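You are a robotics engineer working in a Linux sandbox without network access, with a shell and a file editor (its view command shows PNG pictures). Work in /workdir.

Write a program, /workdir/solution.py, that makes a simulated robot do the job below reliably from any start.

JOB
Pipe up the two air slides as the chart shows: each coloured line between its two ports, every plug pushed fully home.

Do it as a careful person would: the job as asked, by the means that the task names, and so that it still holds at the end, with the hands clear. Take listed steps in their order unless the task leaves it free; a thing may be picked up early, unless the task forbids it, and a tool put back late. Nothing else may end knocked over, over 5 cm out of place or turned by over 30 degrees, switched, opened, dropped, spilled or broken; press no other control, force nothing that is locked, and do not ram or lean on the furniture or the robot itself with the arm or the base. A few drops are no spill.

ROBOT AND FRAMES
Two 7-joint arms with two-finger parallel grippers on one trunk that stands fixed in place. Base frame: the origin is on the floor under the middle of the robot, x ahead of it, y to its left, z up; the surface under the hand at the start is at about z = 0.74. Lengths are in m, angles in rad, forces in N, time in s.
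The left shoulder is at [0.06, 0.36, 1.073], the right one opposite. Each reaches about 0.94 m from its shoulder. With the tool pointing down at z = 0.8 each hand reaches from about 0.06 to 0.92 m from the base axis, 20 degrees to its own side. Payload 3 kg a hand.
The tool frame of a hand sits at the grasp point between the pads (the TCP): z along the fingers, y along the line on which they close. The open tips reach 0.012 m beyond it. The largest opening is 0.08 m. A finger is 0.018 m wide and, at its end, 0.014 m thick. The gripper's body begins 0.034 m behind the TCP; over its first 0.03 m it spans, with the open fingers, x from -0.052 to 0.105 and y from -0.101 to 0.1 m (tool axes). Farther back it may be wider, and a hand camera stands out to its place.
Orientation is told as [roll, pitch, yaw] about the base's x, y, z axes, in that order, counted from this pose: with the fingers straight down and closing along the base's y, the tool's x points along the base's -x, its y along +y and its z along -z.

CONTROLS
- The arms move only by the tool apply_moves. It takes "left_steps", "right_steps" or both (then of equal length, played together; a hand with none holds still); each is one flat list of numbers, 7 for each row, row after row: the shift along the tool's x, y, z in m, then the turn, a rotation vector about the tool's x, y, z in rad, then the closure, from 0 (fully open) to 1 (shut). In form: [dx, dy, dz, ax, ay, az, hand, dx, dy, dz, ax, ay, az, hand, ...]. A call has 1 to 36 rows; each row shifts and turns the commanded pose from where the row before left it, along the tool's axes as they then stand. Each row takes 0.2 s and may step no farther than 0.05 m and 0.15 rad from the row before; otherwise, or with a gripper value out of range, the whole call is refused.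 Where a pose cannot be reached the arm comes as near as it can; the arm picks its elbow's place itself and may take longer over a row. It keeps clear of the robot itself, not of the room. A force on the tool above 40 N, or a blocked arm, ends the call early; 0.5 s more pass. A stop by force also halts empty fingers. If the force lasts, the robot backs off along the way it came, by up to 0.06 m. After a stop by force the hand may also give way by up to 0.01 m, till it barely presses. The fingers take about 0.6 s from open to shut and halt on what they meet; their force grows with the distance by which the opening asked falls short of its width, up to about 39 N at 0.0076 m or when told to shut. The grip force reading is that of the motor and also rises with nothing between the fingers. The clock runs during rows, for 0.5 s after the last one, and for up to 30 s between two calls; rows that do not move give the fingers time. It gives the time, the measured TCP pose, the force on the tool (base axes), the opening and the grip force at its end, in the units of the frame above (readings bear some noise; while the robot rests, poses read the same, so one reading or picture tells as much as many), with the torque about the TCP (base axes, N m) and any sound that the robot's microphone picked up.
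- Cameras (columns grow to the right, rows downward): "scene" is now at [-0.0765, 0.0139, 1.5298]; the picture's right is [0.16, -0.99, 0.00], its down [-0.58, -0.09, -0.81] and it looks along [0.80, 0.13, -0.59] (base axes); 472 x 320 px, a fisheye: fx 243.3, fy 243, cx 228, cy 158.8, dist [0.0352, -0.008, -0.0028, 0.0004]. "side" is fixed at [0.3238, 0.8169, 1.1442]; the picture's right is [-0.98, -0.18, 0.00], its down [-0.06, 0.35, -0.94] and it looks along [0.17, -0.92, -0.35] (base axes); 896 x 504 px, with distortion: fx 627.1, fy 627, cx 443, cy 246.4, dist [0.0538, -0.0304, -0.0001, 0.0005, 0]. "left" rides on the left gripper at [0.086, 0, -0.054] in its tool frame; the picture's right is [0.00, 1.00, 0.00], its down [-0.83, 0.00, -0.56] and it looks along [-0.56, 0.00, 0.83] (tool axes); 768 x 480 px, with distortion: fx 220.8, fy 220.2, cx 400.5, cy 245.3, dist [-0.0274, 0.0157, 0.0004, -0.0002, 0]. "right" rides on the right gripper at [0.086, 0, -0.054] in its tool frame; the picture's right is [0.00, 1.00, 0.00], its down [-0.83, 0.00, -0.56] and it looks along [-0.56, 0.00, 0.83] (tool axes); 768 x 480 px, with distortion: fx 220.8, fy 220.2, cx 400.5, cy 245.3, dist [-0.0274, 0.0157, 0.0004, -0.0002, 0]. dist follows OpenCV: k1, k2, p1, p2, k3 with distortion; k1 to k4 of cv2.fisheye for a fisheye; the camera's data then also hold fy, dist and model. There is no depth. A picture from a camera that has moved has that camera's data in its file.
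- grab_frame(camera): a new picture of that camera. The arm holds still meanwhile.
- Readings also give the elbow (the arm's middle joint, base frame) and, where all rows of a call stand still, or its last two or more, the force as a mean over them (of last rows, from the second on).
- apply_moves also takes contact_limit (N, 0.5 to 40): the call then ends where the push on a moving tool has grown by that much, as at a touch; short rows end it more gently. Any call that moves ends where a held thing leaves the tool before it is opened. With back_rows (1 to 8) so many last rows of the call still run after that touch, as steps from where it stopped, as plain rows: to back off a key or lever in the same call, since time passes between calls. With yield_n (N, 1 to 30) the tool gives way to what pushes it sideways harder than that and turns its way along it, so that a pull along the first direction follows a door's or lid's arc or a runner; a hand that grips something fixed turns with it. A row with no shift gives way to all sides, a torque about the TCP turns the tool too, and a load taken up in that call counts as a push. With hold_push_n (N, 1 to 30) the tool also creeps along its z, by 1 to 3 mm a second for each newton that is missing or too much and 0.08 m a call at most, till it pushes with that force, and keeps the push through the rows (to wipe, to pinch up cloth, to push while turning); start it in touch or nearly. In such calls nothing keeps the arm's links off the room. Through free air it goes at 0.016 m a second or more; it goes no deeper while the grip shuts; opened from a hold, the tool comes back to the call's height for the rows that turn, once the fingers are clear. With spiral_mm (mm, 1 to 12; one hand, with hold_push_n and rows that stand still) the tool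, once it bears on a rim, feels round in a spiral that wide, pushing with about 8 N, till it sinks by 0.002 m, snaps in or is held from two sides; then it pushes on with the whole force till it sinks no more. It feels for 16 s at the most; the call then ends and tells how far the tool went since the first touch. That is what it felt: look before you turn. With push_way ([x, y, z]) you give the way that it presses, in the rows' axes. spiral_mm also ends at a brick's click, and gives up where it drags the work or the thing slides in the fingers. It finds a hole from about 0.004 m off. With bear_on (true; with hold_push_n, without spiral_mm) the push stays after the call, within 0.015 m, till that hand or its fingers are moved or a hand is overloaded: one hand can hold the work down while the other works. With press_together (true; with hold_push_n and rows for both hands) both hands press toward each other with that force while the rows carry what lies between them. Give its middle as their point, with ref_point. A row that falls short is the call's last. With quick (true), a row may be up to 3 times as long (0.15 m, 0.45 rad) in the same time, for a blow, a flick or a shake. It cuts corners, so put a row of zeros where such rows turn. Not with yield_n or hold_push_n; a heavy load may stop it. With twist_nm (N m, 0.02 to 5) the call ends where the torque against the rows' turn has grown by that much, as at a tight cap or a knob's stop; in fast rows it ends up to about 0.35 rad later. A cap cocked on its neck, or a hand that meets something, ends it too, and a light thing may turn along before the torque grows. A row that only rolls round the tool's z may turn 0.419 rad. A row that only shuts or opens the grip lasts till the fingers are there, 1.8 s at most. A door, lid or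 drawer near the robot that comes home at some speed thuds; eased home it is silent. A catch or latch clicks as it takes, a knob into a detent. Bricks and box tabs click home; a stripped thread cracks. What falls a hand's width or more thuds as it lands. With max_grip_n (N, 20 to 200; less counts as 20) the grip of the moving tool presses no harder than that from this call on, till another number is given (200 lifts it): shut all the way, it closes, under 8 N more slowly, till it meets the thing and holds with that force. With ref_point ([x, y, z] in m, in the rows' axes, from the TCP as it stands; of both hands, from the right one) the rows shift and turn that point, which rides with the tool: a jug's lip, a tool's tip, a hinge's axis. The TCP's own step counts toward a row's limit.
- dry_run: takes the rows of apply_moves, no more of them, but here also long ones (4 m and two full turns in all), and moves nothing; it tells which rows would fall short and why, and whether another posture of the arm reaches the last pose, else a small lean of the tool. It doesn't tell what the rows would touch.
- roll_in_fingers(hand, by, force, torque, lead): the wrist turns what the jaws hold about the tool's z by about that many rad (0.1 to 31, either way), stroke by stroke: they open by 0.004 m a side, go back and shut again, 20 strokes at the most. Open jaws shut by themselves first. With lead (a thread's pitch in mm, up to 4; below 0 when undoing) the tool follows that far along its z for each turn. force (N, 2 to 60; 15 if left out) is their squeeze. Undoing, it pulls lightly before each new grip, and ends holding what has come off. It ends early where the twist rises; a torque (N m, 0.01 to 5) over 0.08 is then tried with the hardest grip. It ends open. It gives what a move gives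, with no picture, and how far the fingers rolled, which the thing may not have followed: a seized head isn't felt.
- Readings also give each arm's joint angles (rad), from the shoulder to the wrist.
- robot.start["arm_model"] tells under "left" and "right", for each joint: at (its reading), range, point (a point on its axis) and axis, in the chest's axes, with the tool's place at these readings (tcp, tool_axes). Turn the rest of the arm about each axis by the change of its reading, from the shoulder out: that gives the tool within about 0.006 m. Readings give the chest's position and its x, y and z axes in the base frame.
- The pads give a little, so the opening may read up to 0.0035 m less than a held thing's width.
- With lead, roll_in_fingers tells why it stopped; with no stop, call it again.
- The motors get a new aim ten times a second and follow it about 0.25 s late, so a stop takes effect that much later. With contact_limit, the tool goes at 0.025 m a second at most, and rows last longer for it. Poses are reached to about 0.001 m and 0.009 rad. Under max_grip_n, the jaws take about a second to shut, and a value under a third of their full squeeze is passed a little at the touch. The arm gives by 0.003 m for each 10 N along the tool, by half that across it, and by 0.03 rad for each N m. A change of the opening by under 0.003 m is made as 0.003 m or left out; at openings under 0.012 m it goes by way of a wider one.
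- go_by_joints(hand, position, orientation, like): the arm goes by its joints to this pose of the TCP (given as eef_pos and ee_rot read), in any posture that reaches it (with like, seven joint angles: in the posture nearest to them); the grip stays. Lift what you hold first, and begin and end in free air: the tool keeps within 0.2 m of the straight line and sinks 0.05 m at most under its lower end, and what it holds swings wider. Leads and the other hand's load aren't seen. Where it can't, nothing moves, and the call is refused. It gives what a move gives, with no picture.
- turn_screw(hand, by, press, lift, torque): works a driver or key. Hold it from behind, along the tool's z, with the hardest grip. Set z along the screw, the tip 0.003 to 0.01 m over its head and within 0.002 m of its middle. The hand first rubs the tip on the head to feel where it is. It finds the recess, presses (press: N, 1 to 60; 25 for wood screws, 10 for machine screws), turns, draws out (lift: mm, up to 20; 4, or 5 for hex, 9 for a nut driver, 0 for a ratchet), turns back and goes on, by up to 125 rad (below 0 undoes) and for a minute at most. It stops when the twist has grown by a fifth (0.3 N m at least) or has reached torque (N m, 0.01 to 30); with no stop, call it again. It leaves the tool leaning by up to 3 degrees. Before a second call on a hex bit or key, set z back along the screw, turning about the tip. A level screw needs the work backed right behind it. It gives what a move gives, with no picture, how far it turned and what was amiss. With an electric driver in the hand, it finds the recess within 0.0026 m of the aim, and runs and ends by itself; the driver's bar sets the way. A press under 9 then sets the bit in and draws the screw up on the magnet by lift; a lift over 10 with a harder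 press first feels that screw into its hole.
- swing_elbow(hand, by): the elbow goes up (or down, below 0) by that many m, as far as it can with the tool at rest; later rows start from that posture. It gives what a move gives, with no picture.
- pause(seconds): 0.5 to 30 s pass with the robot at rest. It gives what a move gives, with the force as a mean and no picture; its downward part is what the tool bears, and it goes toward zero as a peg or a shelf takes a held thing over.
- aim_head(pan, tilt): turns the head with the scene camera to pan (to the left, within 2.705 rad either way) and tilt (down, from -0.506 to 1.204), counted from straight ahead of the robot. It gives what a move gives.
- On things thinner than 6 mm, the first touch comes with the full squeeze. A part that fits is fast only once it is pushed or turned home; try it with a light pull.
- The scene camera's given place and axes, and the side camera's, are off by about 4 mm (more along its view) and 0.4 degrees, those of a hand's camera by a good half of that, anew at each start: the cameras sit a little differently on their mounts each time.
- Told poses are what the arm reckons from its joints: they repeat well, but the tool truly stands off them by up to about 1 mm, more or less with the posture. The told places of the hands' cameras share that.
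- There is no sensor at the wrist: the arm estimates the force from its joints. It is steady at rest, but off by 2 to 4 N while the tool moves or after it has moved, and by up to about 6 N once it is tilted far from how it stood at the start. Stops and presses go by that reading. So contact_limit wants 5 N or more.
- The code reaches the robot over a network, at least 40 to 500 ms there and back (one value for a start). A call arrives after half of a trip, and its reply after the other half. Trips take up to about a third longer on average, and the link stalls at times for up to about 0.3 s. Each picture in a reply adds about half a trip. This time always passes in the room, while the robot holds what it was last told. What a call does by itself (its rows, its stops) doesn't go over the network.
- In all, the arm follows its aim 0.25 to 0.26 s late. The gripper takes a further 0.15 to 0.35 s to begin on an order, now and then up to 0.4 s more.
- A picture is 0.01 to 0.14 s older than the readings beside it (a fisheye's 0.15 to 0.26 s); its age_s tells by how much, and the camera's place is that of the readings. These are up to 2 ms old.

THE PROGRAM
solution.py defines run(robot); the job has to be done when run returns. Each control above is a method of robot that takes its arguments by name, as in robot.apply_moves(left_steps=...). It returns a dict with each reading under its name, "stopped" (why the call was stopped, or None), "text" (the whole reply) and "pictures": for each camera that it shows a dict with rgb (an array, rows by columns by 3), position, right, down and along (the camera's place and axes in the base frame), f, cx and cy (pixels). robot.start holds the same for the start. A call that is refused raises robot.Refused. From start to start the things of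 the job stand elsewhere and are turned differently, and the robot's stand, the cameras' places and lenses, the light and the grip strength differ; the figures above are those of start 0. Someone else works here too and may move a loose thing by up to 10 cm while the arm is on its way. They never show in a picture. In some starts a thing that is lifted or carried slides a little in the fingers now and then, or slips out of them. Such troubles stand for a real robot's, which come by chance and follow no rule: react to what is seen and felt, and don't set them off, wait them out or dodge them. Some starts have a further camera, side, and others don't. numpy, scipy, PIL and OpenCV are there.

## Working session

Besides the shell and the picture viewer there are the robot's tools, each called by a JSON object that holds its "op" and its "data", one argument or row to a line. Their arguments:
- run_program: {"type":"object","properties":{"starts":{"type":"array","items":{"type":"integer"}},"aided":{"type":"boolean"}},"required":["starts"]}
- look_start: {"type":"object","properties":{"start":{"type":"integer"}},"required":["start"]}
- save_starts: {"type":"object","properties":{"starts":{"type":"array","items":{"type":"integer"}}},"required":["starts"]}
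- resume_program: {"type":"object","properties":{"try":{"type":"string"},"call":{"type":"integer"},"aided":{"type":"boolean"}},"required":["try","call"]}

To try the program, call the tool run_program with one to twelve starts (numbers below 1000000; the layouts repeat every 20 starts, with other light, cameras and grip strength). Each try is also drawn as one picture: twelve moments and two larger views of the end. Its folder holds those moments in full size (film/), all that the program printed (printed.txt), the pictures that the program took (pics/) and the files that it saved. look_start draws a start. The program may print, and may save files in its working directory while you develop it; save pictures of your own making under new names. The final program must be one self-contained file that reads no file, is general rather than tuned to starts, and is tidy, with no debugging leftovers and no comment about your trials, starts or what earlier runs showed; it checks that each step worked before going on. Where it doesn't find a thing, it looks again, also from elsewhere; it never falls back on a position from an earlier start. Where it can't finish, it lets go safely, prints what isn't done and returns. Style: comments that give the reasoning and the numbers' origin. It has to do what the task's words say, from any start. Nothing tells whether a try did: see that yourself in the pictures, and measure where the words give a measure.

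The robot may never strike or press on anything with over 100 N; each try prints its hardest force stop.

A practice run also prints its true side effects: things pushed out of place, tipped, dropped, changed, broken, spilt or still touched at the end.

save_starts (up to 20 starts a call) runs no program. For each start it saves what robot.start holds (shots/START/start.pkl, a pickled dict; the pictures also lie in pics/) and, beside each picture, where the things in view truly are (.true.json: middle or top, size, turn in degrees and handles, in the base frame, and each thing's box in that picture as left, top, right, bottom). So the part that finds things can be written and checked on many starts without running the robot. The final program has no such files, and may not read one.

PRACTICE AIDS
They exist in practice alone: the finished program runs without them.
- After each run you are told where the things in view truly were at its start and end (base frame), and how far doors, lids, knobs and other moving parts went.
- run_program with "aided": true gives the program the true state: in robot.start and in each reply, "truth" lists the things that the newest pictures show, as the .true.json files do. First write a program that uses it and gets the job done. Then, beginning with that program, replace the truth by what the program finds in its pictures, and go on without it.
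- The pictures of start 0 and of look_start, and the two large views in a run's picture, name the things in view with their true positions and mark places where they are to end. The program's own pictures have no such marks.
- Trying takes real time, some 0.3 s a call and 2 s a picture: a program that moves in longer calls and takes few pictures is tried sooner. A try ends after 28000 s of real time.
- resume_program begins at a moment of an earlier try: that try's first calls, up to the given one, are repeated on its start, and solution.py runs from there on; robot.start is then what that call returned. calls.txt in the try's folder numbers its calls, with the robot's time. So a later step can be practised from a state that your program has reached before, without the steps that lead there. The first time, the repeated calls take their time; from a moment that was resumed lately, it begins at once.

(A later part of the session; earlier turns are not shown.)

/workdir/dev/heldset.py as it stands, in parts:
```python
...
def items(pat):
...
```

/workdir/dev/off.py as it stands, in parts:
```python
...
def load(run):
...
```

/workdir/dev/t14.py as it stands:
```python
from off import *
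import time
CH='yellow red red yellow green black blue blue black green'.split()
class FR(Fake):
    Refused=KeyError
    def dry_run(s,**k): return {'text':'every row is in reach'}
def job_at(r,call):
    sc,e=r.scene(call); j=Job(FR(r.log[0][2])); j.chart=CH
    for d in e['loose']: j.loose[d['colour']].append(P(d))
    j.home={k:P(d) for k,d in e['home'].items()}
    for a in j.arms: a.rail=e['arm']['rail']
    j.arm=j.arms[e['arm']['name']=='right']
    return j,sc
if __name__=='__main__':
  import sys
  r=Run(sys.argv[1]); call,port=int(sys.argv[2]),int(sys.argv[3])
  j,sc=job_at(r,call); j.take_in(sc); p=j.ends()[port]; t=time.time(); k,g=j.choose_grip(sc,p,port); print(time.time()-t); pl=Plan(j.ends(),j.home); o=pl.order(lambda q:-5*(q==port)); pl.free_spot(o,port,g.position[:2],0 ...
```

```bash
cd /workdir/dev; cat t26.py; cat calls.py; cat dec.py
```

```text
from off import *
import sys
ims=[]
for a in sys.argv[1:]:
    run,*calls=a.split(':'); r=Run(sorted(glob.glob(f'../runs/*_start{run}'))[-1].split('/')[-1])
    for c in map(int,calls):
        e=[e for e in r.ev if e['kind']=='held' and e['call']==c][0]; v=r.view(c,e['arm']); p=P(e['plug']); g=P(e['guess'])
        h=[x for x in r.ev if x['kind']=='hover' and x['call']<c][-1]
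        t=v.truth['things'] if isinstance(v.truth,dict) else v.truth; cc=v.arm.to_base(p.position,np.eye(3))[0]
        t=min([x for x in t if x['name']==p.colour+' plug'],key=lambda x:np.linalg.norm(cc-x['centre']))
        print(run,c,'bench dz/dx %.2f hover %.2f z %.4f held %.2f'%(h['guess']['axes'][2,0],h['plug']['axes'][2,0],h['plug']['position'][2],p.axes[2,0]),{k:t[k] for k in t if k not in('name',)})
        c0=v.project(p.position).astype(int); raw=zoom(cv2.getRectSubPix((255*np.clip(v.balanced*0.8,0,1)**0.7).astype(np.uint8),(81,81),tuple(map(float,c0))),4)[::-1,::-1]
        ims.append(np.vstack([label(raw,f'{run}:{c}'),draw_plug(v,p)]))
save('a.png',tile(ims,5))
from off import *
import sys
def show(run,a,b):
    r=Run(run); o=r.ev[-1]['arm']['rail'][:3]
    for i in range(a,b):
        n,kw,x=r.log[i]
        if n=='apply_moves':
            h='left' if 'left_steps' in kw else 'right'
            print(i,h[0],(x[h+'_eef_pos']-o).round(3),np.round(x[h+'_ee_rot'][1:],2),x[h+'_ft_force'],x[h+'_gripper_width'],(x['stopped'] or '')[11:18])
    return r
if __name__=='__main__':
    r=show(sys.argv[1],int(sys.argv[2]),int(sys.argv[3]))
    cs=[int(c) for c in sys.argv[4:]]
    if cs: save('a.png',tile([label(cv2.resize(r.view(min(r.calls,key=lambda k:abs(k-c))).rgb[::-1,::-1],None,fx=0.7,fy=0.7),c) for c in cs],3))
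"""python3 dec.py run:call:port ...  -> top view + obstacle points + chosen grip"""
from t14 import *
import sys
ims=[]
for a in sys.argv[1:]:
    run,call,port=a.split(':'); r=Run(run if '_' in run else sorted(glob.glob(f'../runs/*_start{run}'))[-1].split('/')[-1]); call=int(call); port=int(port)
    j,sc=job_at(r,call); p=j.ends().get(port); v=sc.views[0]; y0=p.position[1] if p else sc.views[-1].position[1]; res=0.0008
    im=ortho(v,y0,z=0.012,w=0.32,x0=0.01,h=0.3,res=res); px=lambda q:np.c_[(y0+0.16-q[:,1])/res,(0.01-q[:,0])/res].round().astype(np.int32)
    if p:
        o=sc.others(p)
        for q,z in zip(px(o),o[:,2]): cv2.circle(im,tuple(q.tolist()),0,(0,255,255) if z<0.015 else (255,0,255))
        cv2.polylines(im,[px(p.tube)],False,(255,255,255),1)
        m=Plan(j.ends(),j.home).mates[port]
        if m in j.home:
            t=sc.mate_tube(p,j.home[m])
            for q,z in zip(px(t),t[:,2]): cv2.circle(im,tuple(q.tolist()),0,(0,0,0) if z<0.028 else (255,255,0))
        try:
            k,g=j.choose_grip(sc,p,port)
            for s,gap in zip((1,-1),g.gaps): cv2.polylines(im,[px(g.position+g.ahead*p.heading+np.array([(-.009,s*gap,.012),(.009,s*gap,.012),(.009,s*(gap+.014),.012),(-.009,s*(gap+.014),.012)])@g.axes.T)],True,(255,128,0),1)
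            a+=' %s %.1f %s'%(k,g.risk,'' if g.clean else 'D')+(' ahead %.2f'%g.ahead if g.ahead else '')+(' shut %.3f'%g.aside if g.shut else '')
            if g.shut: cv2.polylines(im,[px(g.position+g.ahead*p.heading+np.array([(-.009,g.aside-.014,.012),(.009,g.aside-.014,.012),(.009,g.aside+.014,.012),(-.009,g.aside+.014,.012)])@g.axes.T)],True,(255,0,0),1)
        except Failure as f: print(f)
    ims.append(label(im,a))
save('a.png',tile(ims,4))
```

```bash
cd /workdir/dev; python3 t26.py 106:620:631:645 113:385:396:541:552:566 94:508:813 | cut -c1-260; python3 - <<'E'
import pickle
for run,cs in (('106',(622,633,636,647)),('113',(543,554,557,568))):
    log=pickle.load(open(f'/workdir/runs/013_start{run}/log.pkl','rb'))
    for c in cs:
        n,kw,r=log[c]; print(run,c,r['stopped'], '|', [l for l in r['text'].splitlines() if 'felt' in l or 'touch' in l or 'heard' in l])
E
```

```text
106 620 bench dz/dx -0.25 hover -0.32 z 0.0111 held 0.11 {'centre': [0.688, -0.045, 0.786], 'size': [0.018, 0.016, 0.047], 'yaw': -4.0, 'tilt': 97, 'foot_top_z': [0.774, 0.798]}
106 631 bench dz/dx -0.25 hover -0.32 z 0.0111 held 0.14 {'centre': [0.688, -0.045, 0.786], 'size': [0.018, 0.016, 0.047], 'yaw': -3.0, 'tilt': 100, 'foot_top_z': [0.773, 0.799]}
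106 645 bench dz/dx -0.25 hover -0.32 z 0.0111 held 0.05 {'centre': [0.686, -0.046, 0.784], 'size': [0.018, 0.016, 0.047], 'yaw': -20.0, 'tilt': 92, 'foot_top_z': [0.774, 0.794]}
113 385 bench dz/dx 0.07 hover 0.08 z 0.0069 held -0.22 {'centre': [0.625, -0.046, 0.786], 'size': [0.018, 0.016, 0.047], 'yaw': -84.0, 'tilt': 99, 'foot_top_z': [0.774, 0.798]}
113 396 bench dz/dx 0.07 hover 0.08 z 0.0069 held 0.53 {'centre': [0.617, -0.045, 0.793], 'size': [0.018, 0.016, 0.047], 'yaw': -88.0, 'tilt': 115, 'foot_top_z': [0.775, 0.812]}
113 541 bench dz/dx -0.12 hover -0.15 z 0.0058 held 0.19 {'centre': [0.641, 0.005, 0.784], 'size': [0.018, 0.016, 0.047], 'yaw': -98.0, 'tilt': 103, 'foot_top_z': [0.767, 0.8]}
113 552 bench dz/dx -0.12 hover -0.15 z 0.0058 held 0.20 {'centre': [0.641, 0.005, 0.784], 'size': [0.018, 0.016, 0.047], 'yaw': -98.0, 'tilt': 103, 'foot_top_z': [0.767, 0.8]}
113 566 bench dz/dx -0.12 hover -0.15 z 0.0058 held 0.14 {'centre': [0.636, 0.006, 0.782], 'size': [0.018, 0.016, 0.047], 'yaw': -95.0, 'tilt': 100, 'foot_top_z': [0.766, 0.797]}
94 508 bench dz/dx 0.06 hover -0.01 z 0.0082 held -0.03 {'centre': [0.586, 0.005, 0.785], 'size': [0.018, 0.016, 0.047], 'yaw': -89.0, 'tilt': 90, 'foot_top_z': [0.777, 0.794]}
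94 813 bench dz/dx 0.05 hover 0.03 z 0.0085 held -0.03 {'centre': [0.603, -0.045, 0.791], 'size': [0.018, 0.016, 0.047], 'yaw': 90.0, 'tilt': 109, 'foot_top_z': [0.776, 0.806]}
106 622 stopped in row 5 (right hand): it sank and bears again, or is held from two sides; the commanded pose is now the measured one | ['the right tool went since the first touch: [0.0063, 0.0002, -0.0013]']
106 633 stopped in row 5 (right hand): it sank and bears again, or is held from two sides; the commanded pose is now the measured one | ['the right tool went since the first touch: [0.0024, -0.0008, 0.0049]']
106 636 None | ['the right tool went since the first touch: [0.0022, 0.0009, -0.0012]']
106 647 stopped in row 5 (right hand): it sank and bears again, or is held from two sides; the commanded pose is now the measured one | ['the right tool went since the first touch: [0.014, -0.0001, -0.0002]', 'heard: snap']
113 543 stopped in row 5 (right hand): it sank and bears again, or is held from two sides; the commanded pose is now the measured one | ['the right tool went since the first touch: [0.0034, 0.0003, -0.0011]']
113 554 stopped in row 5 (right hand): it sank and bears again, or is held from two sides; the commanded pose is now the measured one | ['the right tool went since the first touch: [0.0008, -0.0002, 0.0016]']
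113 557 stopped in row 5 (right hand): it sank and bears again, or is held from two sides; the commanded pose is now the measured one | ['the right tool went since the first touch: [0.004, 0.0002, 0.0009]']
113 568 stopped in row 5 (right hand): it sank and bears again, or is held from two sides; the commanded pose is now the measured one | ['the right tool went since the first touch: [0.0026, 0.0009, 0.0006]']
```

View /workdir/dev/a.png

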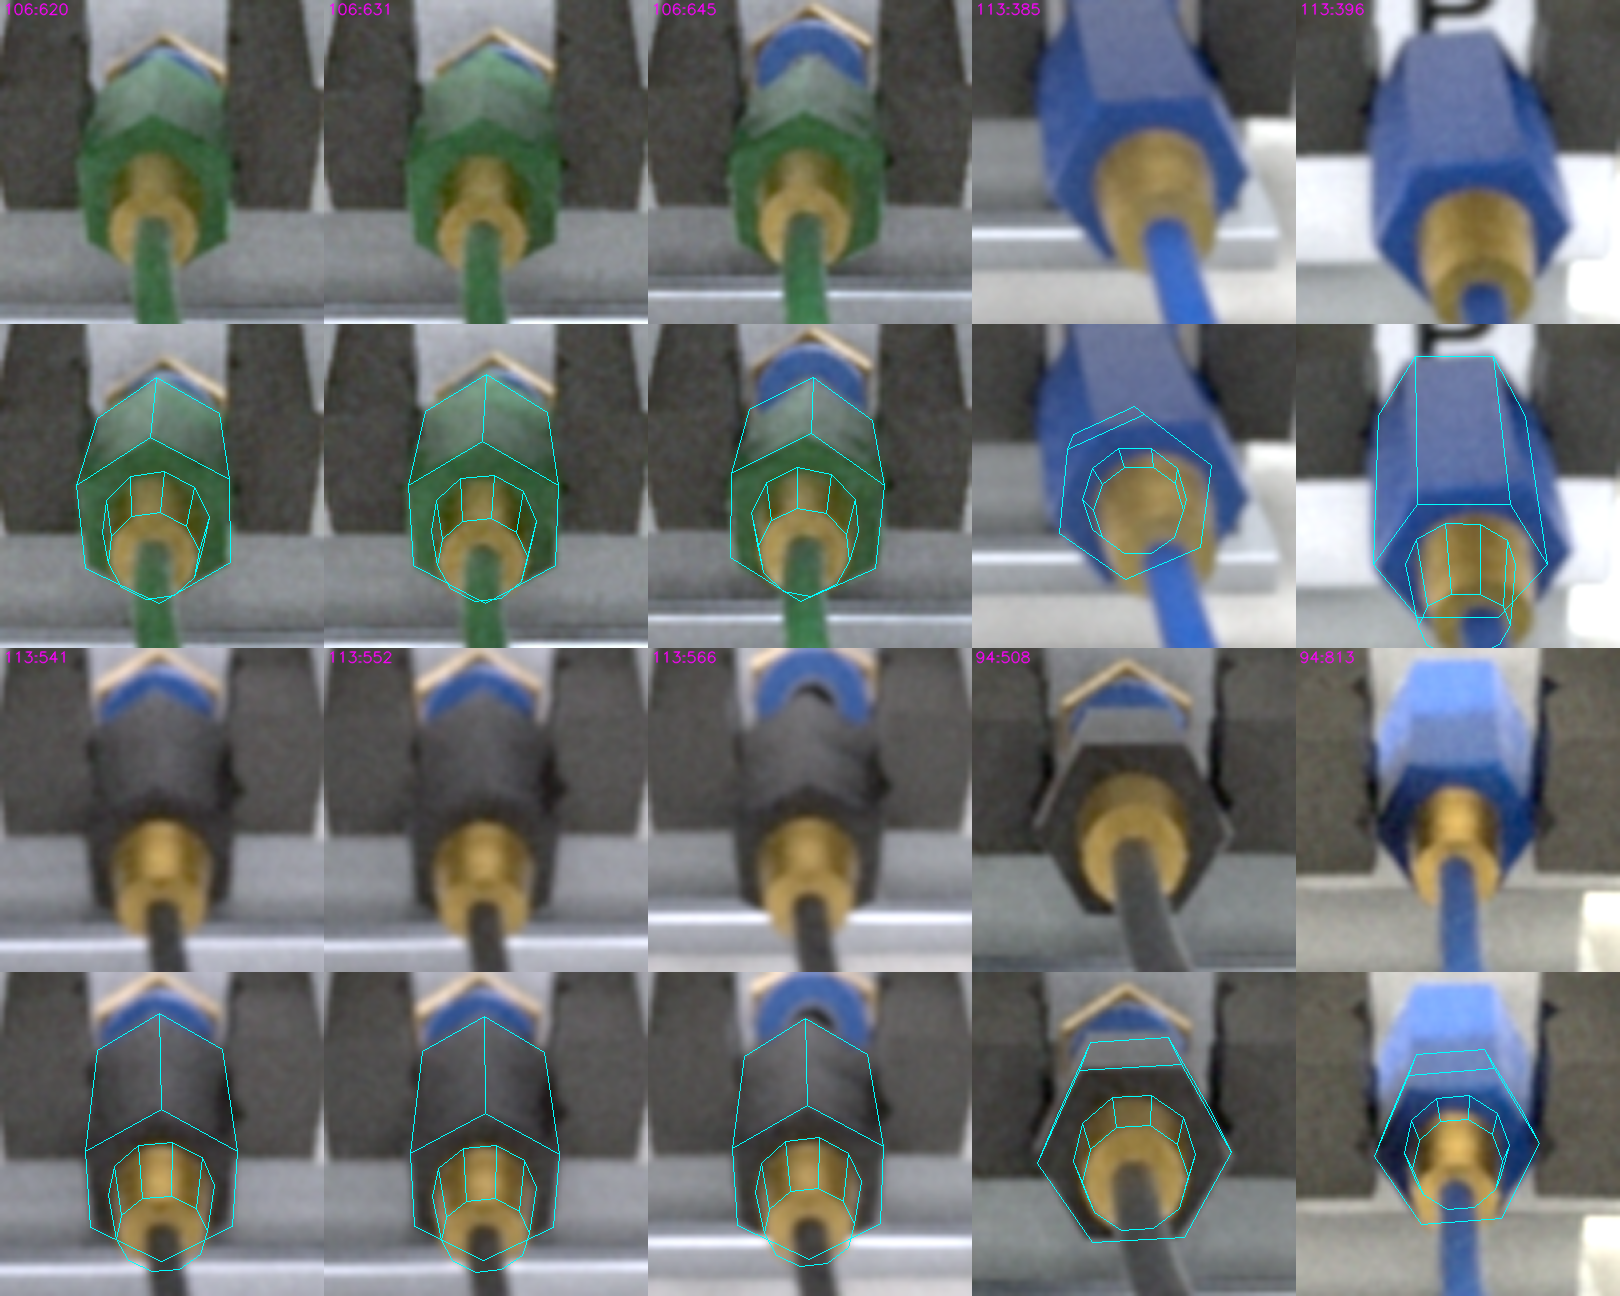

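```bash
cd /workdir/runs; awk -F'[][]' '$2>=488 && $2<=545' 013_start94/notes.txt | cut -c1-200; echo; awk -F'[][]' '($2>=440 && $2<=860)' 013_start93/notes.txt | grep -v plan | cut -c1-200; python3 - <<'E'
import pickle
log=pickle.load(open(f'/workdir/runs/013_start113/log.pkl','rb'))
for c,(n,kw,r) in enumerate(log):
    if r.get('stopped') and 'sank' not in r['stopped']: print(c,{k:v for k,v in kw.items() if 'steps' not in k},r['stopped'])
E
```

```text
[489]   hover q 0.89 d [-0.3  0.5  0.2] [-0.04  0.07 -0.02] tip [-0.1 -0.3 -1.7] true_err [ 0.3 -0.3  0.3]
[489] dip 0.0 0.0
[492] grip 0.017 40.1 [ 0.0006 -0.0012 -0.0003] [0.0011 1.3    0.9   ]
[500]   held q 0.66 d [ 0.4  0.  -0.2] [-0.04  0.03  0.  ] tip [ 0.4  0.1 -0.9] true_err [ 1.  -0.6  0.1]
[500] kept [ 0.0001  0.0001 -0.0009]
[508]   held q 0.65 d [ 0.1 -0.2 -0.3] [-0.05  0.03  0.01] tip [ 0.  -0.1 -1.1] true_err [ 1.4 -0.6  0. ]
[508] slid [ 0.     -0.0001 -0.0011]
[510] push False [-0.0268 -0.0052  0.0549] [0.0014 1.7    1.1   ] 0.017 802.1
[511] tug False -0.0018995001849060576 [0.3011 1.2997 1.2   ]
[519]   held q 0.68 d [-0.2  0.  -0.2] [-0.03  0.03  0.  ] tip [-0.2  0.1 -1. ] true_err [ 0.3 -0.2 -0.3]
[519] kept [-0.0001  0.0001 -0.001 ]
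[521] push False [-0.0322 -0.0071  0.0537] [-0.2978  2.7002 -0.2   ] 0.017 823.4
[522] tug False -0.0022995832394168414 [-0.3989  1.3003  1.1   ]
[524] FAIL relay True 0.017 [0.7021 2.4994 0.8   ] [-0.0512 -0.0059  0.055 ] None
[524] spot 5 [-0.1586 -0.1625] 0.002 [-0.1336 -0.1688] -0.81 3.29 was 3.55
[526] laid [-0.1338 -0.1667  0.0818] False [0.5012 1.4996 0.2   ]
[527] FAIL the plug could not be brought home
[532] plan 6:1.6 5:0.8 9:2.3
[532] spot 5 [-0.1316 -0.1688] 0.0 [-0.1316 -0.1888] -0.17 4.16 was 4.7
[532] spot 9 [-0.026  -0.0509] 0.0 [-0.186  -0.0109] 0.01 2.31 was 4.7
[533] untwist right [ 0.4445 -0.0903  0.9717] [1.436, 0.162, -0.475, 2.332, 2.103, -0.527, -1.272]
[534] untwisted [-0.182, -0.127, 0.794, 2.456, 0.126, 0.778, 0.522]
[543] moved 6
[543] search -0.13 {'yellow': 0, 'red': 0, 'green': 1, 'blue': 0, 'black': 1}

[442] grip 0.0172 28.1 [-0.0006 -0.0007  0.0002] [ 0.799  -0.7011 -3.1   ]
[450]   held q 0.65 d [ 0.6 -0.3 -0.2] [-0.07 -0.01 -0.  ] tip [ 0.6 -0.4  0.1] true_err [0.1 0.6 1. ]
[450] kept [ 0.0002 -0.0004  0.0001]
[452] push True [-0.0133 -0.0047  0.055 ] [-0.9029 -2.0988 -1.    ] 0.0172 843.1
[453] tug True 0.0 [ 5.1988 -0.9071 -1.6   ]
[461] untwist right [ 0.5308 -0.5505  0.9703] [1.707, -0.04, -2.091, 2.327, -0.045, 0.799, -0.354]
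[462] untwisted [0.033, 0.019, -0.417, 2.33, 0.007, 0.792, -0.391]
[471] moved 9
[480] PORT 9 right green [-0.0492 -0.048   0.008 ] -0.75 q 1.06 tube 1.5 [0.011 0.011]  0.0 ahead 0.0 clean yaw -0.75 0
[483] dip 0.0 0.0
[486] grip 0.0 20.7 [ 0.0003 -0.      0.0002] [ 0.6977 -1.701   3.6   ]
[486] spot 9 [-0.102  -0.0025] 0.07 [-0.262  -0.0025] 0.64 0.37 was 3.72
[488] laid [-0.2615 -0.0019  0.0647] False [ 0.1984 -1.2003  1.3   ]
[502] moved 9
[511] PORT 9 right green [-0.049  -0.0481  0.008 ] -0.76 q 1.05 tube 1.92 [0.011 0.011] shut -0.01 ahead 0.0 clean yaw -0.85 0
[515] dip 0.0 0.0
[518] grip 0.0 21.7 [-0.0003  0.0001  0.0006] [ 1.8984 -1.2026  1.6   ]
[518] spot 9 [-0.1017 -0.0021] 0.07 [-0.2617 -0.0021] 0.64 0.37 was 3.72
[520] laid [-0.2619 -0.0018  0.0669] False [ 1.597  -2.2022 -0.4   ]
[528] untwist right [ 0.5291 -0.5497  0.9701] [1.279, -0.951, -1.504, 2.246, -1.023, 1.25, 0.314]
[529] untwisted [-0.222, 0.012, -0.162, 2.339, 0.002, 0.787, -0.387]
[538] moved 9
[547] PORT 9 right green [-0.0491 -0.048   0.008 ] -0.76 q 1.07 tube 2.18 [0.011 0.011] shut 0.005 ahead 0.0 clean yaw -0.76 0
[551] dip 0.0 0.0
[554] grip 0.0 22.1 [0.0001 0.0003 0.0008] [-0.3014 -0.9996 -0.4   ]
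[554] spot 9 [-0.0959 -0.0076] 0.062 [-0.2159  0.0124] 0.47 0.37 was 3.71
[556] laid [-0.216   0.012   0.0659] False [ 2.0969 -2.3029  0.5   ]
[570] moved 9
[579] PORT 9 right green [-0.0493 -0.048   0.008 ] -0.75 q 1.08 tube 2.52 [0.011 0.007] shut 0.0 ahead 0.0 clean yaw -0.75 0
[583] dip 0.0 0.0
[587] grip 0.0 21.8 [ 0.0002 -0.0001 -0.0002] [ 0.1995 -0.4003  1.3   ]
[587] spot 9 [-0.096 -0.008] 0.061 [-0.216  0.012] 0.47 0.36 was 3.71
[589] laid [-0.2157  0.0121  0.0655] False [ 0.498  -1.5007  0.7   ]
[603] moved 9
[612] PORT 9 right green [-0.0493 -0.0479  0.008 ] -0.75 q 1.06 tube 2.89 [0.011 0.011] shut -0.005 ahead 0.0 clean yaw -0.75 0
[616] dip 0.0 0.0
[619] grip 0.0 21.5 [-0.0003  0.0002  0.0005] [-1.5031 -2.298   2.2   ]
[619] spot 9 [-0.1068  0.0039] 0.077 [-0.2668  0.0039] 0.64 0.39 was 3.73
[621] laid [-0.2671  0.0041  0.0657] False [-0.802  -1.4989  0.2   ]
[635] moved 9
[644] PORT 9 right green [-0.0493 -0.0481  0.008 ] -0.76 q 1.06 tube 3.26 [0.007 0.011] shut 0.0 ahead 0.0 clean yaw -0.76 0
[648] dip 0.0 0.0
[652] grip 0.0 22.0 [ 0.0008 -0.0001 -0.0005] [ 1.5988 -0.9022  0.7   ]
[652] spot 9 [-0.1142  0.007 ] 0.085 [-0.2742 -0.013 ] 0.7 0.37 was 3.74
[654] laid [-0.2737 -0.0133  0.0647] False [ 0.7984 -1.2011  0.3   ]
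[662] untwist right [ 0.5296 -0.5472  0.971 ] [1.862, -0.014, -2.241, 2.34, -0.016, 0.789, -0.365]
[663] untwisted [2.384, -0.009, -2.765, 2.337, -0.002, 0.796, -0.375]
[664] untwist right [ 0.4903 -0.5498  0.9697] [2.377, -0.017, -2.761, 2.332, -0.009, 0.792, -0.375]
[665] untwisted [0.368, -0.113, -0.784, 2.449, -0.11, 0.784, -0.333]
[674] moved 9
[683] PORT 9 right green [-0.0495 -0.0481  0.008 ] -0.76 q 1.06 tube 3.48 [0.011 0.011] shut -0.01 ahead 0.0 clean yaw -0.76 0
[687] dip 0.0 0.0
[690] grip 0.0 21.8 [-0.0005 -0.0007 -0.0002] [-0.5007 -0.4993  1.9   ]
[690] spot 9 [-0.1067  0.004 ] 0.077 [-0.2667  0.004 ] 0.64 0.39 was 3.72
[692] laid [-0.267   0.0032  0.0651] False [ 2.2   -0.003 -0.2  ]
[700] untwist right [ 0.531  -0.5499  0.9706] [1.29, -1.009, -1.492, 2.239, -1.073, 1.292, 0.337]
[701] untwisted [-0.232, 0.017, -0.152, 2.33, 0.003, 0.794, -0.382]
[710] moved 9
[719] PORT 9 right green [-0.0494 -0.0482  0.008 ] -0.76 q 1.06 tube 3.95 [0.011 0.011] shut 0.035 ahead 0.0 clean yaw -0.26 0
[723] dip 0.0 0.0
[726] grip 0.0 21.5 [ 0.     -0.0005  0.0011] [-0.8014 -0.9989  0.8   ]
[726] spot 9 [-0.0782 -0.0248] 0.037 [-0.1982 -0.0048] 0.68 0.33 was 3.71
[728] laid [-0.1978 -0.0049  0.0655] False [ 0.4003  0.1995 -0.6   ]
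[742] moved 9
[742] search -0.13 {'yellow': 0, 'red': 0, 'green': 0, 'blue': 0, 'black': 0}
[761] PORT 9 right green [-0.0559 -0.0687  0.008 ] -0.8 q 1.03 tube 5.77 [0.007 0.009] shut -0.03 ahead 0.0 clean yaw -0.31 0
[765] dip 0.0 0.0
[769] grip 0.0 22.3 [0.0001 0.0002 0.0009] [-0.8007 -0.4989  1.2   ]
[769] spot 9 [-0.0827 -0.0442] 0.036 [-0.2027 -0.0042] 0.74 0.29 was 3.08
[771] laid [-0.2022 -0.0046  0.0651] False [ 0.9989 -0.8014 -0.9   ]
[785] moved 9
[785] search -0.13 {'yellow': 0, 'red': 0, 'green': 0, 'blue': 0, 'black': 0}
[804] PORT 9 right green [-0.0583 -0.067   0.008 ] -0.78 q 1.06 tube 4.85 [0.011 0.011] shut 0.0 ahead 0.0 clean yaw -1.0 0
[808] dip 0.0 0.0
[811] grip 0.0031 28.4 [0.0004 0.0004 0.0005] [ 0.0004  0.3    -0.7   ]
[811] spot 9 [-0.2023 -0.0415] 0.146 [-0.2023  0.1185] -0.85 1.13 was 3.09
[813] laid [-0.2019  0.119   0.0652] False [-0.9023 -1.6988 -0.6   ]
[819] give way [-0.2023  0.1398  0.1239] [-1.0019 -1.3986 -1.5   ]
[822] untwist right [ 0.5306 -0.5505  0.9685] [1.087, 0.92, -1.621, 2.246, 1.012, 1.22, -1.08]
[823] untwisted [-0.272, 0.019, -0.113, 2.33, 0.005, 0.791, -0.393]
[833] PORT 9 right green [-0.115  -0.0474  0.008 ] -0.99 q 1.05 body 1.52 [0.0171 0.0171] shut -0.025 ahead 0.04 clean yaw -0.99 0
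[838]   hover q 0.89 d [ 1.4 -0.6 -0.5] [ 0.04 -0.01  0.02] tip [ 0.8 -1.1 -0.2] true_err [ 0.7 -1.1 -1.1]
[838] dip 0.0 0.0
[840] touch [-0.0004  0.0016  0.0032]
[843] grip 0.0154 27.5 [-0.0004  0.0016  0.0066] [-0.2014 -0.9997  8.3   ]
[851]   held q 0.47 d [-2.4 -0.  -0. ] [ 0.29  0.01 -0.03] tip [-2.4 -0.6 -0.3] true_err [ 2.8  0.3 -0.7]
[851] kept [-0.001  -0.0006 -0.0003]
[853] push True [-0.0056 -0.2927  0.0606] [ 0.4969 -2.3007 -1.8   ] 0.015 1658.5
[854] tug True -9.999990707011599e-05 [ 5.397  -2.2074 -1.8   ]
387 {'hold_push_n': 26, 'spiral_mm': 3, 'push_way': [-0.8121262926038172, 0.0018958326226287694, 0.5834786120161095]} stopped in row 5 (right hand): the force on the tool passed its limit at 40 N (the readings are from after the stop); the commanded pose is now the measured one
418 {'contact_limit': 7} stopped in row 13 (right hand): the force on the tool changed by as much as was asked; the commanded pose now lies on the row's line, as far along as the tool got
574 {'contact_limit': 7} stopped in row 13 (right hand): the force on the tool changed by as much as was asked; the commanded pose now lies on the row's line, as far along as the tool got
```

```bash
cd /workdir/dev; python3 dec.py 93:480:9 93:511:9 93:547:9 93:579:9 93:612:9 93:644:9 93:683:9 93:833:9 2>&1 | tail -0
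```

```text
(no output)
```

View /workdir/dev/a.png

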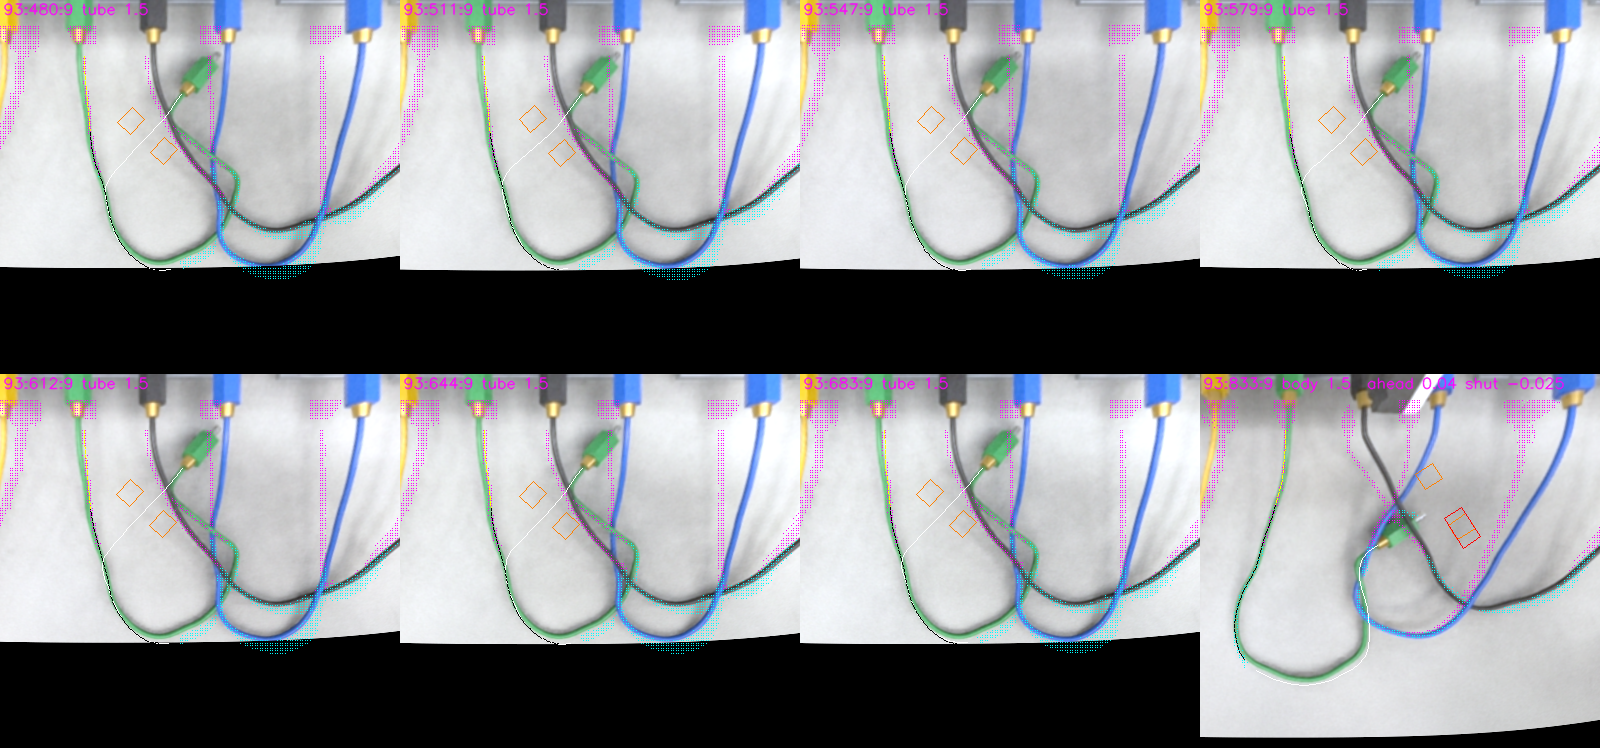

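```bash
cd /workdir/runs; python3 - <<'E'
import glob,re
for d in sorted(glob.glob('01[0-3]_*')):
    kind=None; out=[]
    for l in open(d+'/notes.txt'):
        w=l.split()
        if len(w)<2: continue
        if w[1]=='PORT': kind='tube' if ' tube ' in l else 'body'
        if w[1]=='grip' and kind=='tube': out.append(w[2]); kind=None
    if out: print(d,' '.join(out))
E
cd ../dev; python3 calls.py 013_start94 492 527 484 500 508 519 540 543; cat t14.py; cat off.py
```

```text
010_start22 0.0026
010_start28 0.0029
010_start30 0.0022
010_start31 0.0023 0.0023 0.0023
010_start32 0.0026 0.0026 0.0026
010_start34 0.002
010_start35 0.0025
010_start36 0.0028 0.0028
010_start38 0.0022
010_start39 0.0025
010_start46 0.003 0.0029 0.0029 0.0035 0.0037 0.0029
010_start57 0.0 0.0 0.0 0.0 0.0029 0.0
011_start50 0.0024
011_start51 0.0022
011_start53 0.0029
011_start54 0.0032
011_start66 0.0027 0.0025 0.0029 0.0027
012_start70 0.003
012_start71 0.0024 0.0029 0.0025
012_start73 0.0026 0.0026 0.0036
012_start74 0.0028 0.0028
012_start86 0.0026 0.0026 0.0026
013_start106 0.0028 0.0031
013_start113 0.0022 0.0031
013_start83 0.0027 0.002
013_start90 0.0018
013_start93 0.0 0.0 0.0 0.0 0.0 0.0 0.0 0.0 0.0 0.0031
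013_start94 0.0029 0.0022 0.0026 0.0026 0.0029 0.0026 0.0029 0.0 0.0026
492 r [-0.158 -0.164  0.016] [-0.42  0.82] [0.0, 1.3, 0.9] 0.017 
493 r [-0.177 -0.182  0.075] [-0.42  0.82] [-0.3, 0.2, 0.4] 0.017 
494 r [-0.074 -0.005  0.078] [-0.42  0.01] [0.3, 1.8, 0.3] 0.017 
495 r [-0.074 -0.005  0.078] [-0.42  0.01] [-0.8, 1.1, -0.7] 0.017 
497 r [-0.045 -0.006  0.071] [-0.43 -0.  ] [-0.4, 1.9, 0.4] 0.017 
499 r [-0.037 -0.005  0.054] [-0.43 -0.  ] [-0.5, 1.3, 0.3] 0.017 
501 r [-0.036 -0.005  0.054] [-0.43 -0.  ] [-1.8, 1.9, 0.4] 0.017 
502 r [-0.056 -0.005  0.055] [-0.43 -0.  ] [0.7, 0.7, 0.0] 0.017 
503 r [-0.075 -0.005  0.078] [-0.42  0.01] [1.0, 1.4, -1.4] 0.017 
505 r [-0.045 -0.006  0.071] [-0.43  0.  ] [-1.0, 1.6, 0.0] 0.017 
507 r [-0.037 -0.006  0.053] [-0.42 -0.  ] [0.7, 1.8, -0.5] 0.017 
509 r [-0.032 -0.004  0.055] [-0.44  0.  ] [-0.3, 1.8, 1.5] 0.017 
510 r [-0.026 -0.005  0.055] [-0.45  0.  ] [0.0, 1.7, 1.1] 0.017 
511 r [-0.028 -0.004  0.054] [-0.45  0.  ] [0.3, 1.3, 1.2] 0.017 
512 r [-0.027 -0.004  0.054] [-0.44  0.  ] [-1.2, 1.3, -0.5] 0.017 
513 r [-0.045 -0.003  0.055] [-0.45  0.  ] [-0.2, 1.7, 0.7] 0.017 
514 r [-0.073 -0.004  0.078] [-0.45  0.  ] [0.1, 2.0, -0.4] 0.017 
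516 r [-0.045 -0.004  0.071] [-0.45  0.01] [0.4, 1.5, 0.9] 0.017 
518 r [-0.037 -0.005  0.054] [-0.45  0.  ] [-0.5, 1.4, 1.4] 0.017 
520 r [-0.034 -0.005  0.054] [-0.43  0.  ] [-0.1, 1.8, 1.1] 0.017 
521 r [-0.032 -0.007  0.053] [-0.43  0.  ] [-0.3, 2.7, -0.2] 0.017 
522 r [-0.034 -0.006  0.053] [-0.43  0.  ] [-0.4, 1.3, 1.1] 0.017 
523 r [-0.032 -0.007  0.053] [-0.43  0.  ] [0.1, 2.5, 1.1] 0.017 
524 r [-0.051 -0.006  0.055] [-0.42 -0.  ] [0.7, 2.5, 0.8] 0.017 
526 r [-0.133 -0.167  0.081] [-0.41 -0.  ] [0.5, 1.5, 0.2] 0.017 
from off import *
import time
CH='yellow red red yellow green black blue blue black green'.split()
class FR(Fake):
    Refused=KeyError
    def dry_run(s,**k): return {'text':'every row is in reach'}
def job_at(r,call):
    sc,e=r.scene(call); j=Job(FR(r.log[0][2])); j.chart=CH
    for d in e['loose']: j.loose[d['colour']].append(P(d))
    j.home={k:P(d) for k,d in e['home'].items()}
    for a in j.arms: a.rail=e['arm']['rail']
    j.arm=j.arms[e['arm']['name']=='right']
    return j,sc
if __name__=='__main__':
  import sys
  r=Run(sys.argv[1]); call,port=int(sys.argv[2]),int(sys.argv[3])
  j,sc=job_at(r,call); j.take_in(sc); p=j.ends()[port]; t=time.time(); k,g=j.choose_grip(sc,p,port); print(time.time()-t); pl=Plan(j.ends(),j.home); o=pl.order(lambda q:-5*(q==port)); pl.free_spot(o,port,g.position[:2],0.16 if g.clean else 0.05)
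"""offline loader: rebuild Views from a run's log.pkl + pics"""
import sol, pickle, glob, json, cv2, numpy as np
from sol import *
np.set_printoptions(suppress=True,precision=4,linewidth=200)
def save(f,im): cv2.imwrite(f,np.ascontiguousarray(im[...,::-1]) if im.ndim==3 else im)
def zoom(im,f): return cv2.resize(im,None,fx=f,fy=f,interpolation=cv2.INTER_CUBIC)
class Fake:
    def __init__(s,start): s.start=start
def load(run):
    d=glob.glob(f'/workdir/runs/{run}')[0]; log=pickle.load(open(d+'/log.pkl','rb'))
    files=sorted([f for f in glob.glob(d+'/pics/*.png') if not f.split('/')[-1].startswith('000_')],key=lambda f:int(f.split('/')[-1].split('_')[0]))
    arms={n:Arm(Fake(log[0][2]),n) for n in SIDES}; views=[]; last=log[0][2]; k=0
    for i,(n,kw,rep) in enumerate(log):
        if 'left_eef_pos' in rep: last=rep
        if n=='grab_frame':
            c=kw['camera']; f=files[k]; k+=1
            if c not in arms: continue
            p=dict(rep['pictures'][c]); p['rgb']=cv2.imread(f)[...,::-1].copy(); arms[c].reply=last
            v=View(arms[c],p); v.call=i; v.truth=rep.get('truth'); v.file=f; views.append(v)
    return arms,views,log
def truth(layout):
    T={}
    for c in ['scene','left','right','side']:
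        for t in json.load(open(f'/workdir/shots/{layout%20}/pics/000_{c}.true.json'))['things']: T[(t['name'],tuple(t['centre']))]=t
    return list(T.values())
RGB={'yellow':(230,190,0),'red':(230,0,0),'green':(0,170,0),'blue':(0,60,255),'black':(0,0,0)}
def draw_scene(sc,plugs,f=3,thr=0.55):
    im=np.full(sc.grid.shape[:2]+(3,),255,np.uint8); im[~sc.shown]=225
    for c in ['black','yellow','red','green','blue']:
        m=sc.solid[c]>thr; im[m]=RGB[c]; lo=m&(sc.height[c]<0.009); im[lo]=(np.array(RGB[c])*0.45+140)
    im=cv2.resize(im,None,fx=f,fy=f,interpolation=cv2.INTER_NEAREST)
    px=lambda p: (((np.array(p)[...,:2]-sc.corner)/sc.CELL+0.5)*f)[...,::-1].astype(np.int32)
    for p in plugs:
        cv2.polylines(im,[px(p.tube)],False,(255,0,255),1); cv2.arrowedLine(im,tuple(px(p.position).tolist()),tuple(px(p.along(0.03)).tolist()),(255,0,255),1)
    return im[::-1,::-1].copy()
def draw_plug(v,p,f=4,half=40):
    c=v.project(p.position).astype(int); o=c-half
    im=cv2.getRectSubPix((255*np.clip(v.balanced*0.8,0,1)**0.7).astype(np.uint8),(2*half+1,2*half+1),tuple(map(float,c))); im=zoom(im,f)
    for pr in (sol.BODY,sol.FERRULE):
        q=((v.project(p.position+pr.corners@p.axes.T)-o+0.5)*f-0.5).round().astype(int)
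        fac=((v.position-p.position)@p.axes@pr.normals.T>pr.offsets)[pr.edge_faces].any(1)
        for a,b in pr.edges[fac]: cv2.line(im,tuple(q[a].tolist()),tuple(q[b].tolist()),(0,255,255),1)
    return im[::-1,::-1]
def tile(ims,n):
    h=max(i.shape[0] for i in ims); w=max(i.shape[1] for i in ims); ims=[np.pad(i,((0,h-i.shape[0]),(0,w-i.shape[1]),(0,0))) for i in ims]
    ims+=[ims[0]*0]*(-len(ims)%n); return np.vstack([np.hstack(ims[i:i+n]) for i in range(0,len(ims),n)])
class Run:
    def __init__(s,run):
        s.d=d=glob.glob(f'/workdir/runs/{run}')[0]; s.log=pickle.load(open(d+'/log.pkl','rb')); s.ev=pickle.load(open(d+'/events.pkl','rb'))
        files=sorted([f for f in glob.glob(d+'/pics/*.png') if not f.split('/')[-1].startswith('000_')],key=lambda f:int(f.split('/')[-1].split('_')[0]))
        s.calls=[i for i,l in enumerate(s.log) if l[0]=='grab_frame']; s.files=dict(zip(s.calls,files[-len(s.calls):]))
    def view(s,call,arm=None):
        c=s.log[call][1]['camera']
        if arm is None: arm=min([e for e in s.ev if e['arm']['name']==c],key=lambda e:abs(e['call']-call))['arm']
        a=Arm(Fake(s.log[0][2]),c); a.rail,a.mount,a.bias=arm['rail'],arm['mount'],arm['bias']
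        a.reply=next(l[2] for l in s.log[call::-1] if 'left_eef_pos' in l[2])
        p=dict(s.log[call][2]['pictures'][c]); p['rgb']=cv2.imread(s.files[call])[...,::-1].copy()
        v=View(a,p); v.call=call; v.truth=s.log[call][2].get('truth'); return v
    def scene(s,call):
        e=[e for e in s.ev if e['kind']=='scene' and e['call']<=call][-1]
        k=e.get('calls') or [c for c in s.calls if c<=e['call']][-8 if e['call']<43 else -e['n']:][:e['n']]
        return Scene([s.view(c,e['arm']) for c in k]),e
def P(d):
    p=Plug(d['colour'],d['position'],d['axes'],d['quality']); p.tube=d['tube']; return p
def ortho(v,y0,z=0.02,w=0.5,x0=0.03,h=0.3,res=0.001):
    X,Y=np.mgrid[0:int(h/res),0:int(w/res)]*res; pts=np.dstack([x0-X,y0+w/2-Y,0*X+z])
    return (255*np.clip(sample(v.balanced,v.project(pts))*0.8,0,1)**0.7).astype(np.uint8)
def label(im,t):
    im=np.ascontiguousarray(im); cv2.putText(im,str(t),(3,14),0,0.5,(255,0,255),1,cv2.LINE_AA); return im
```

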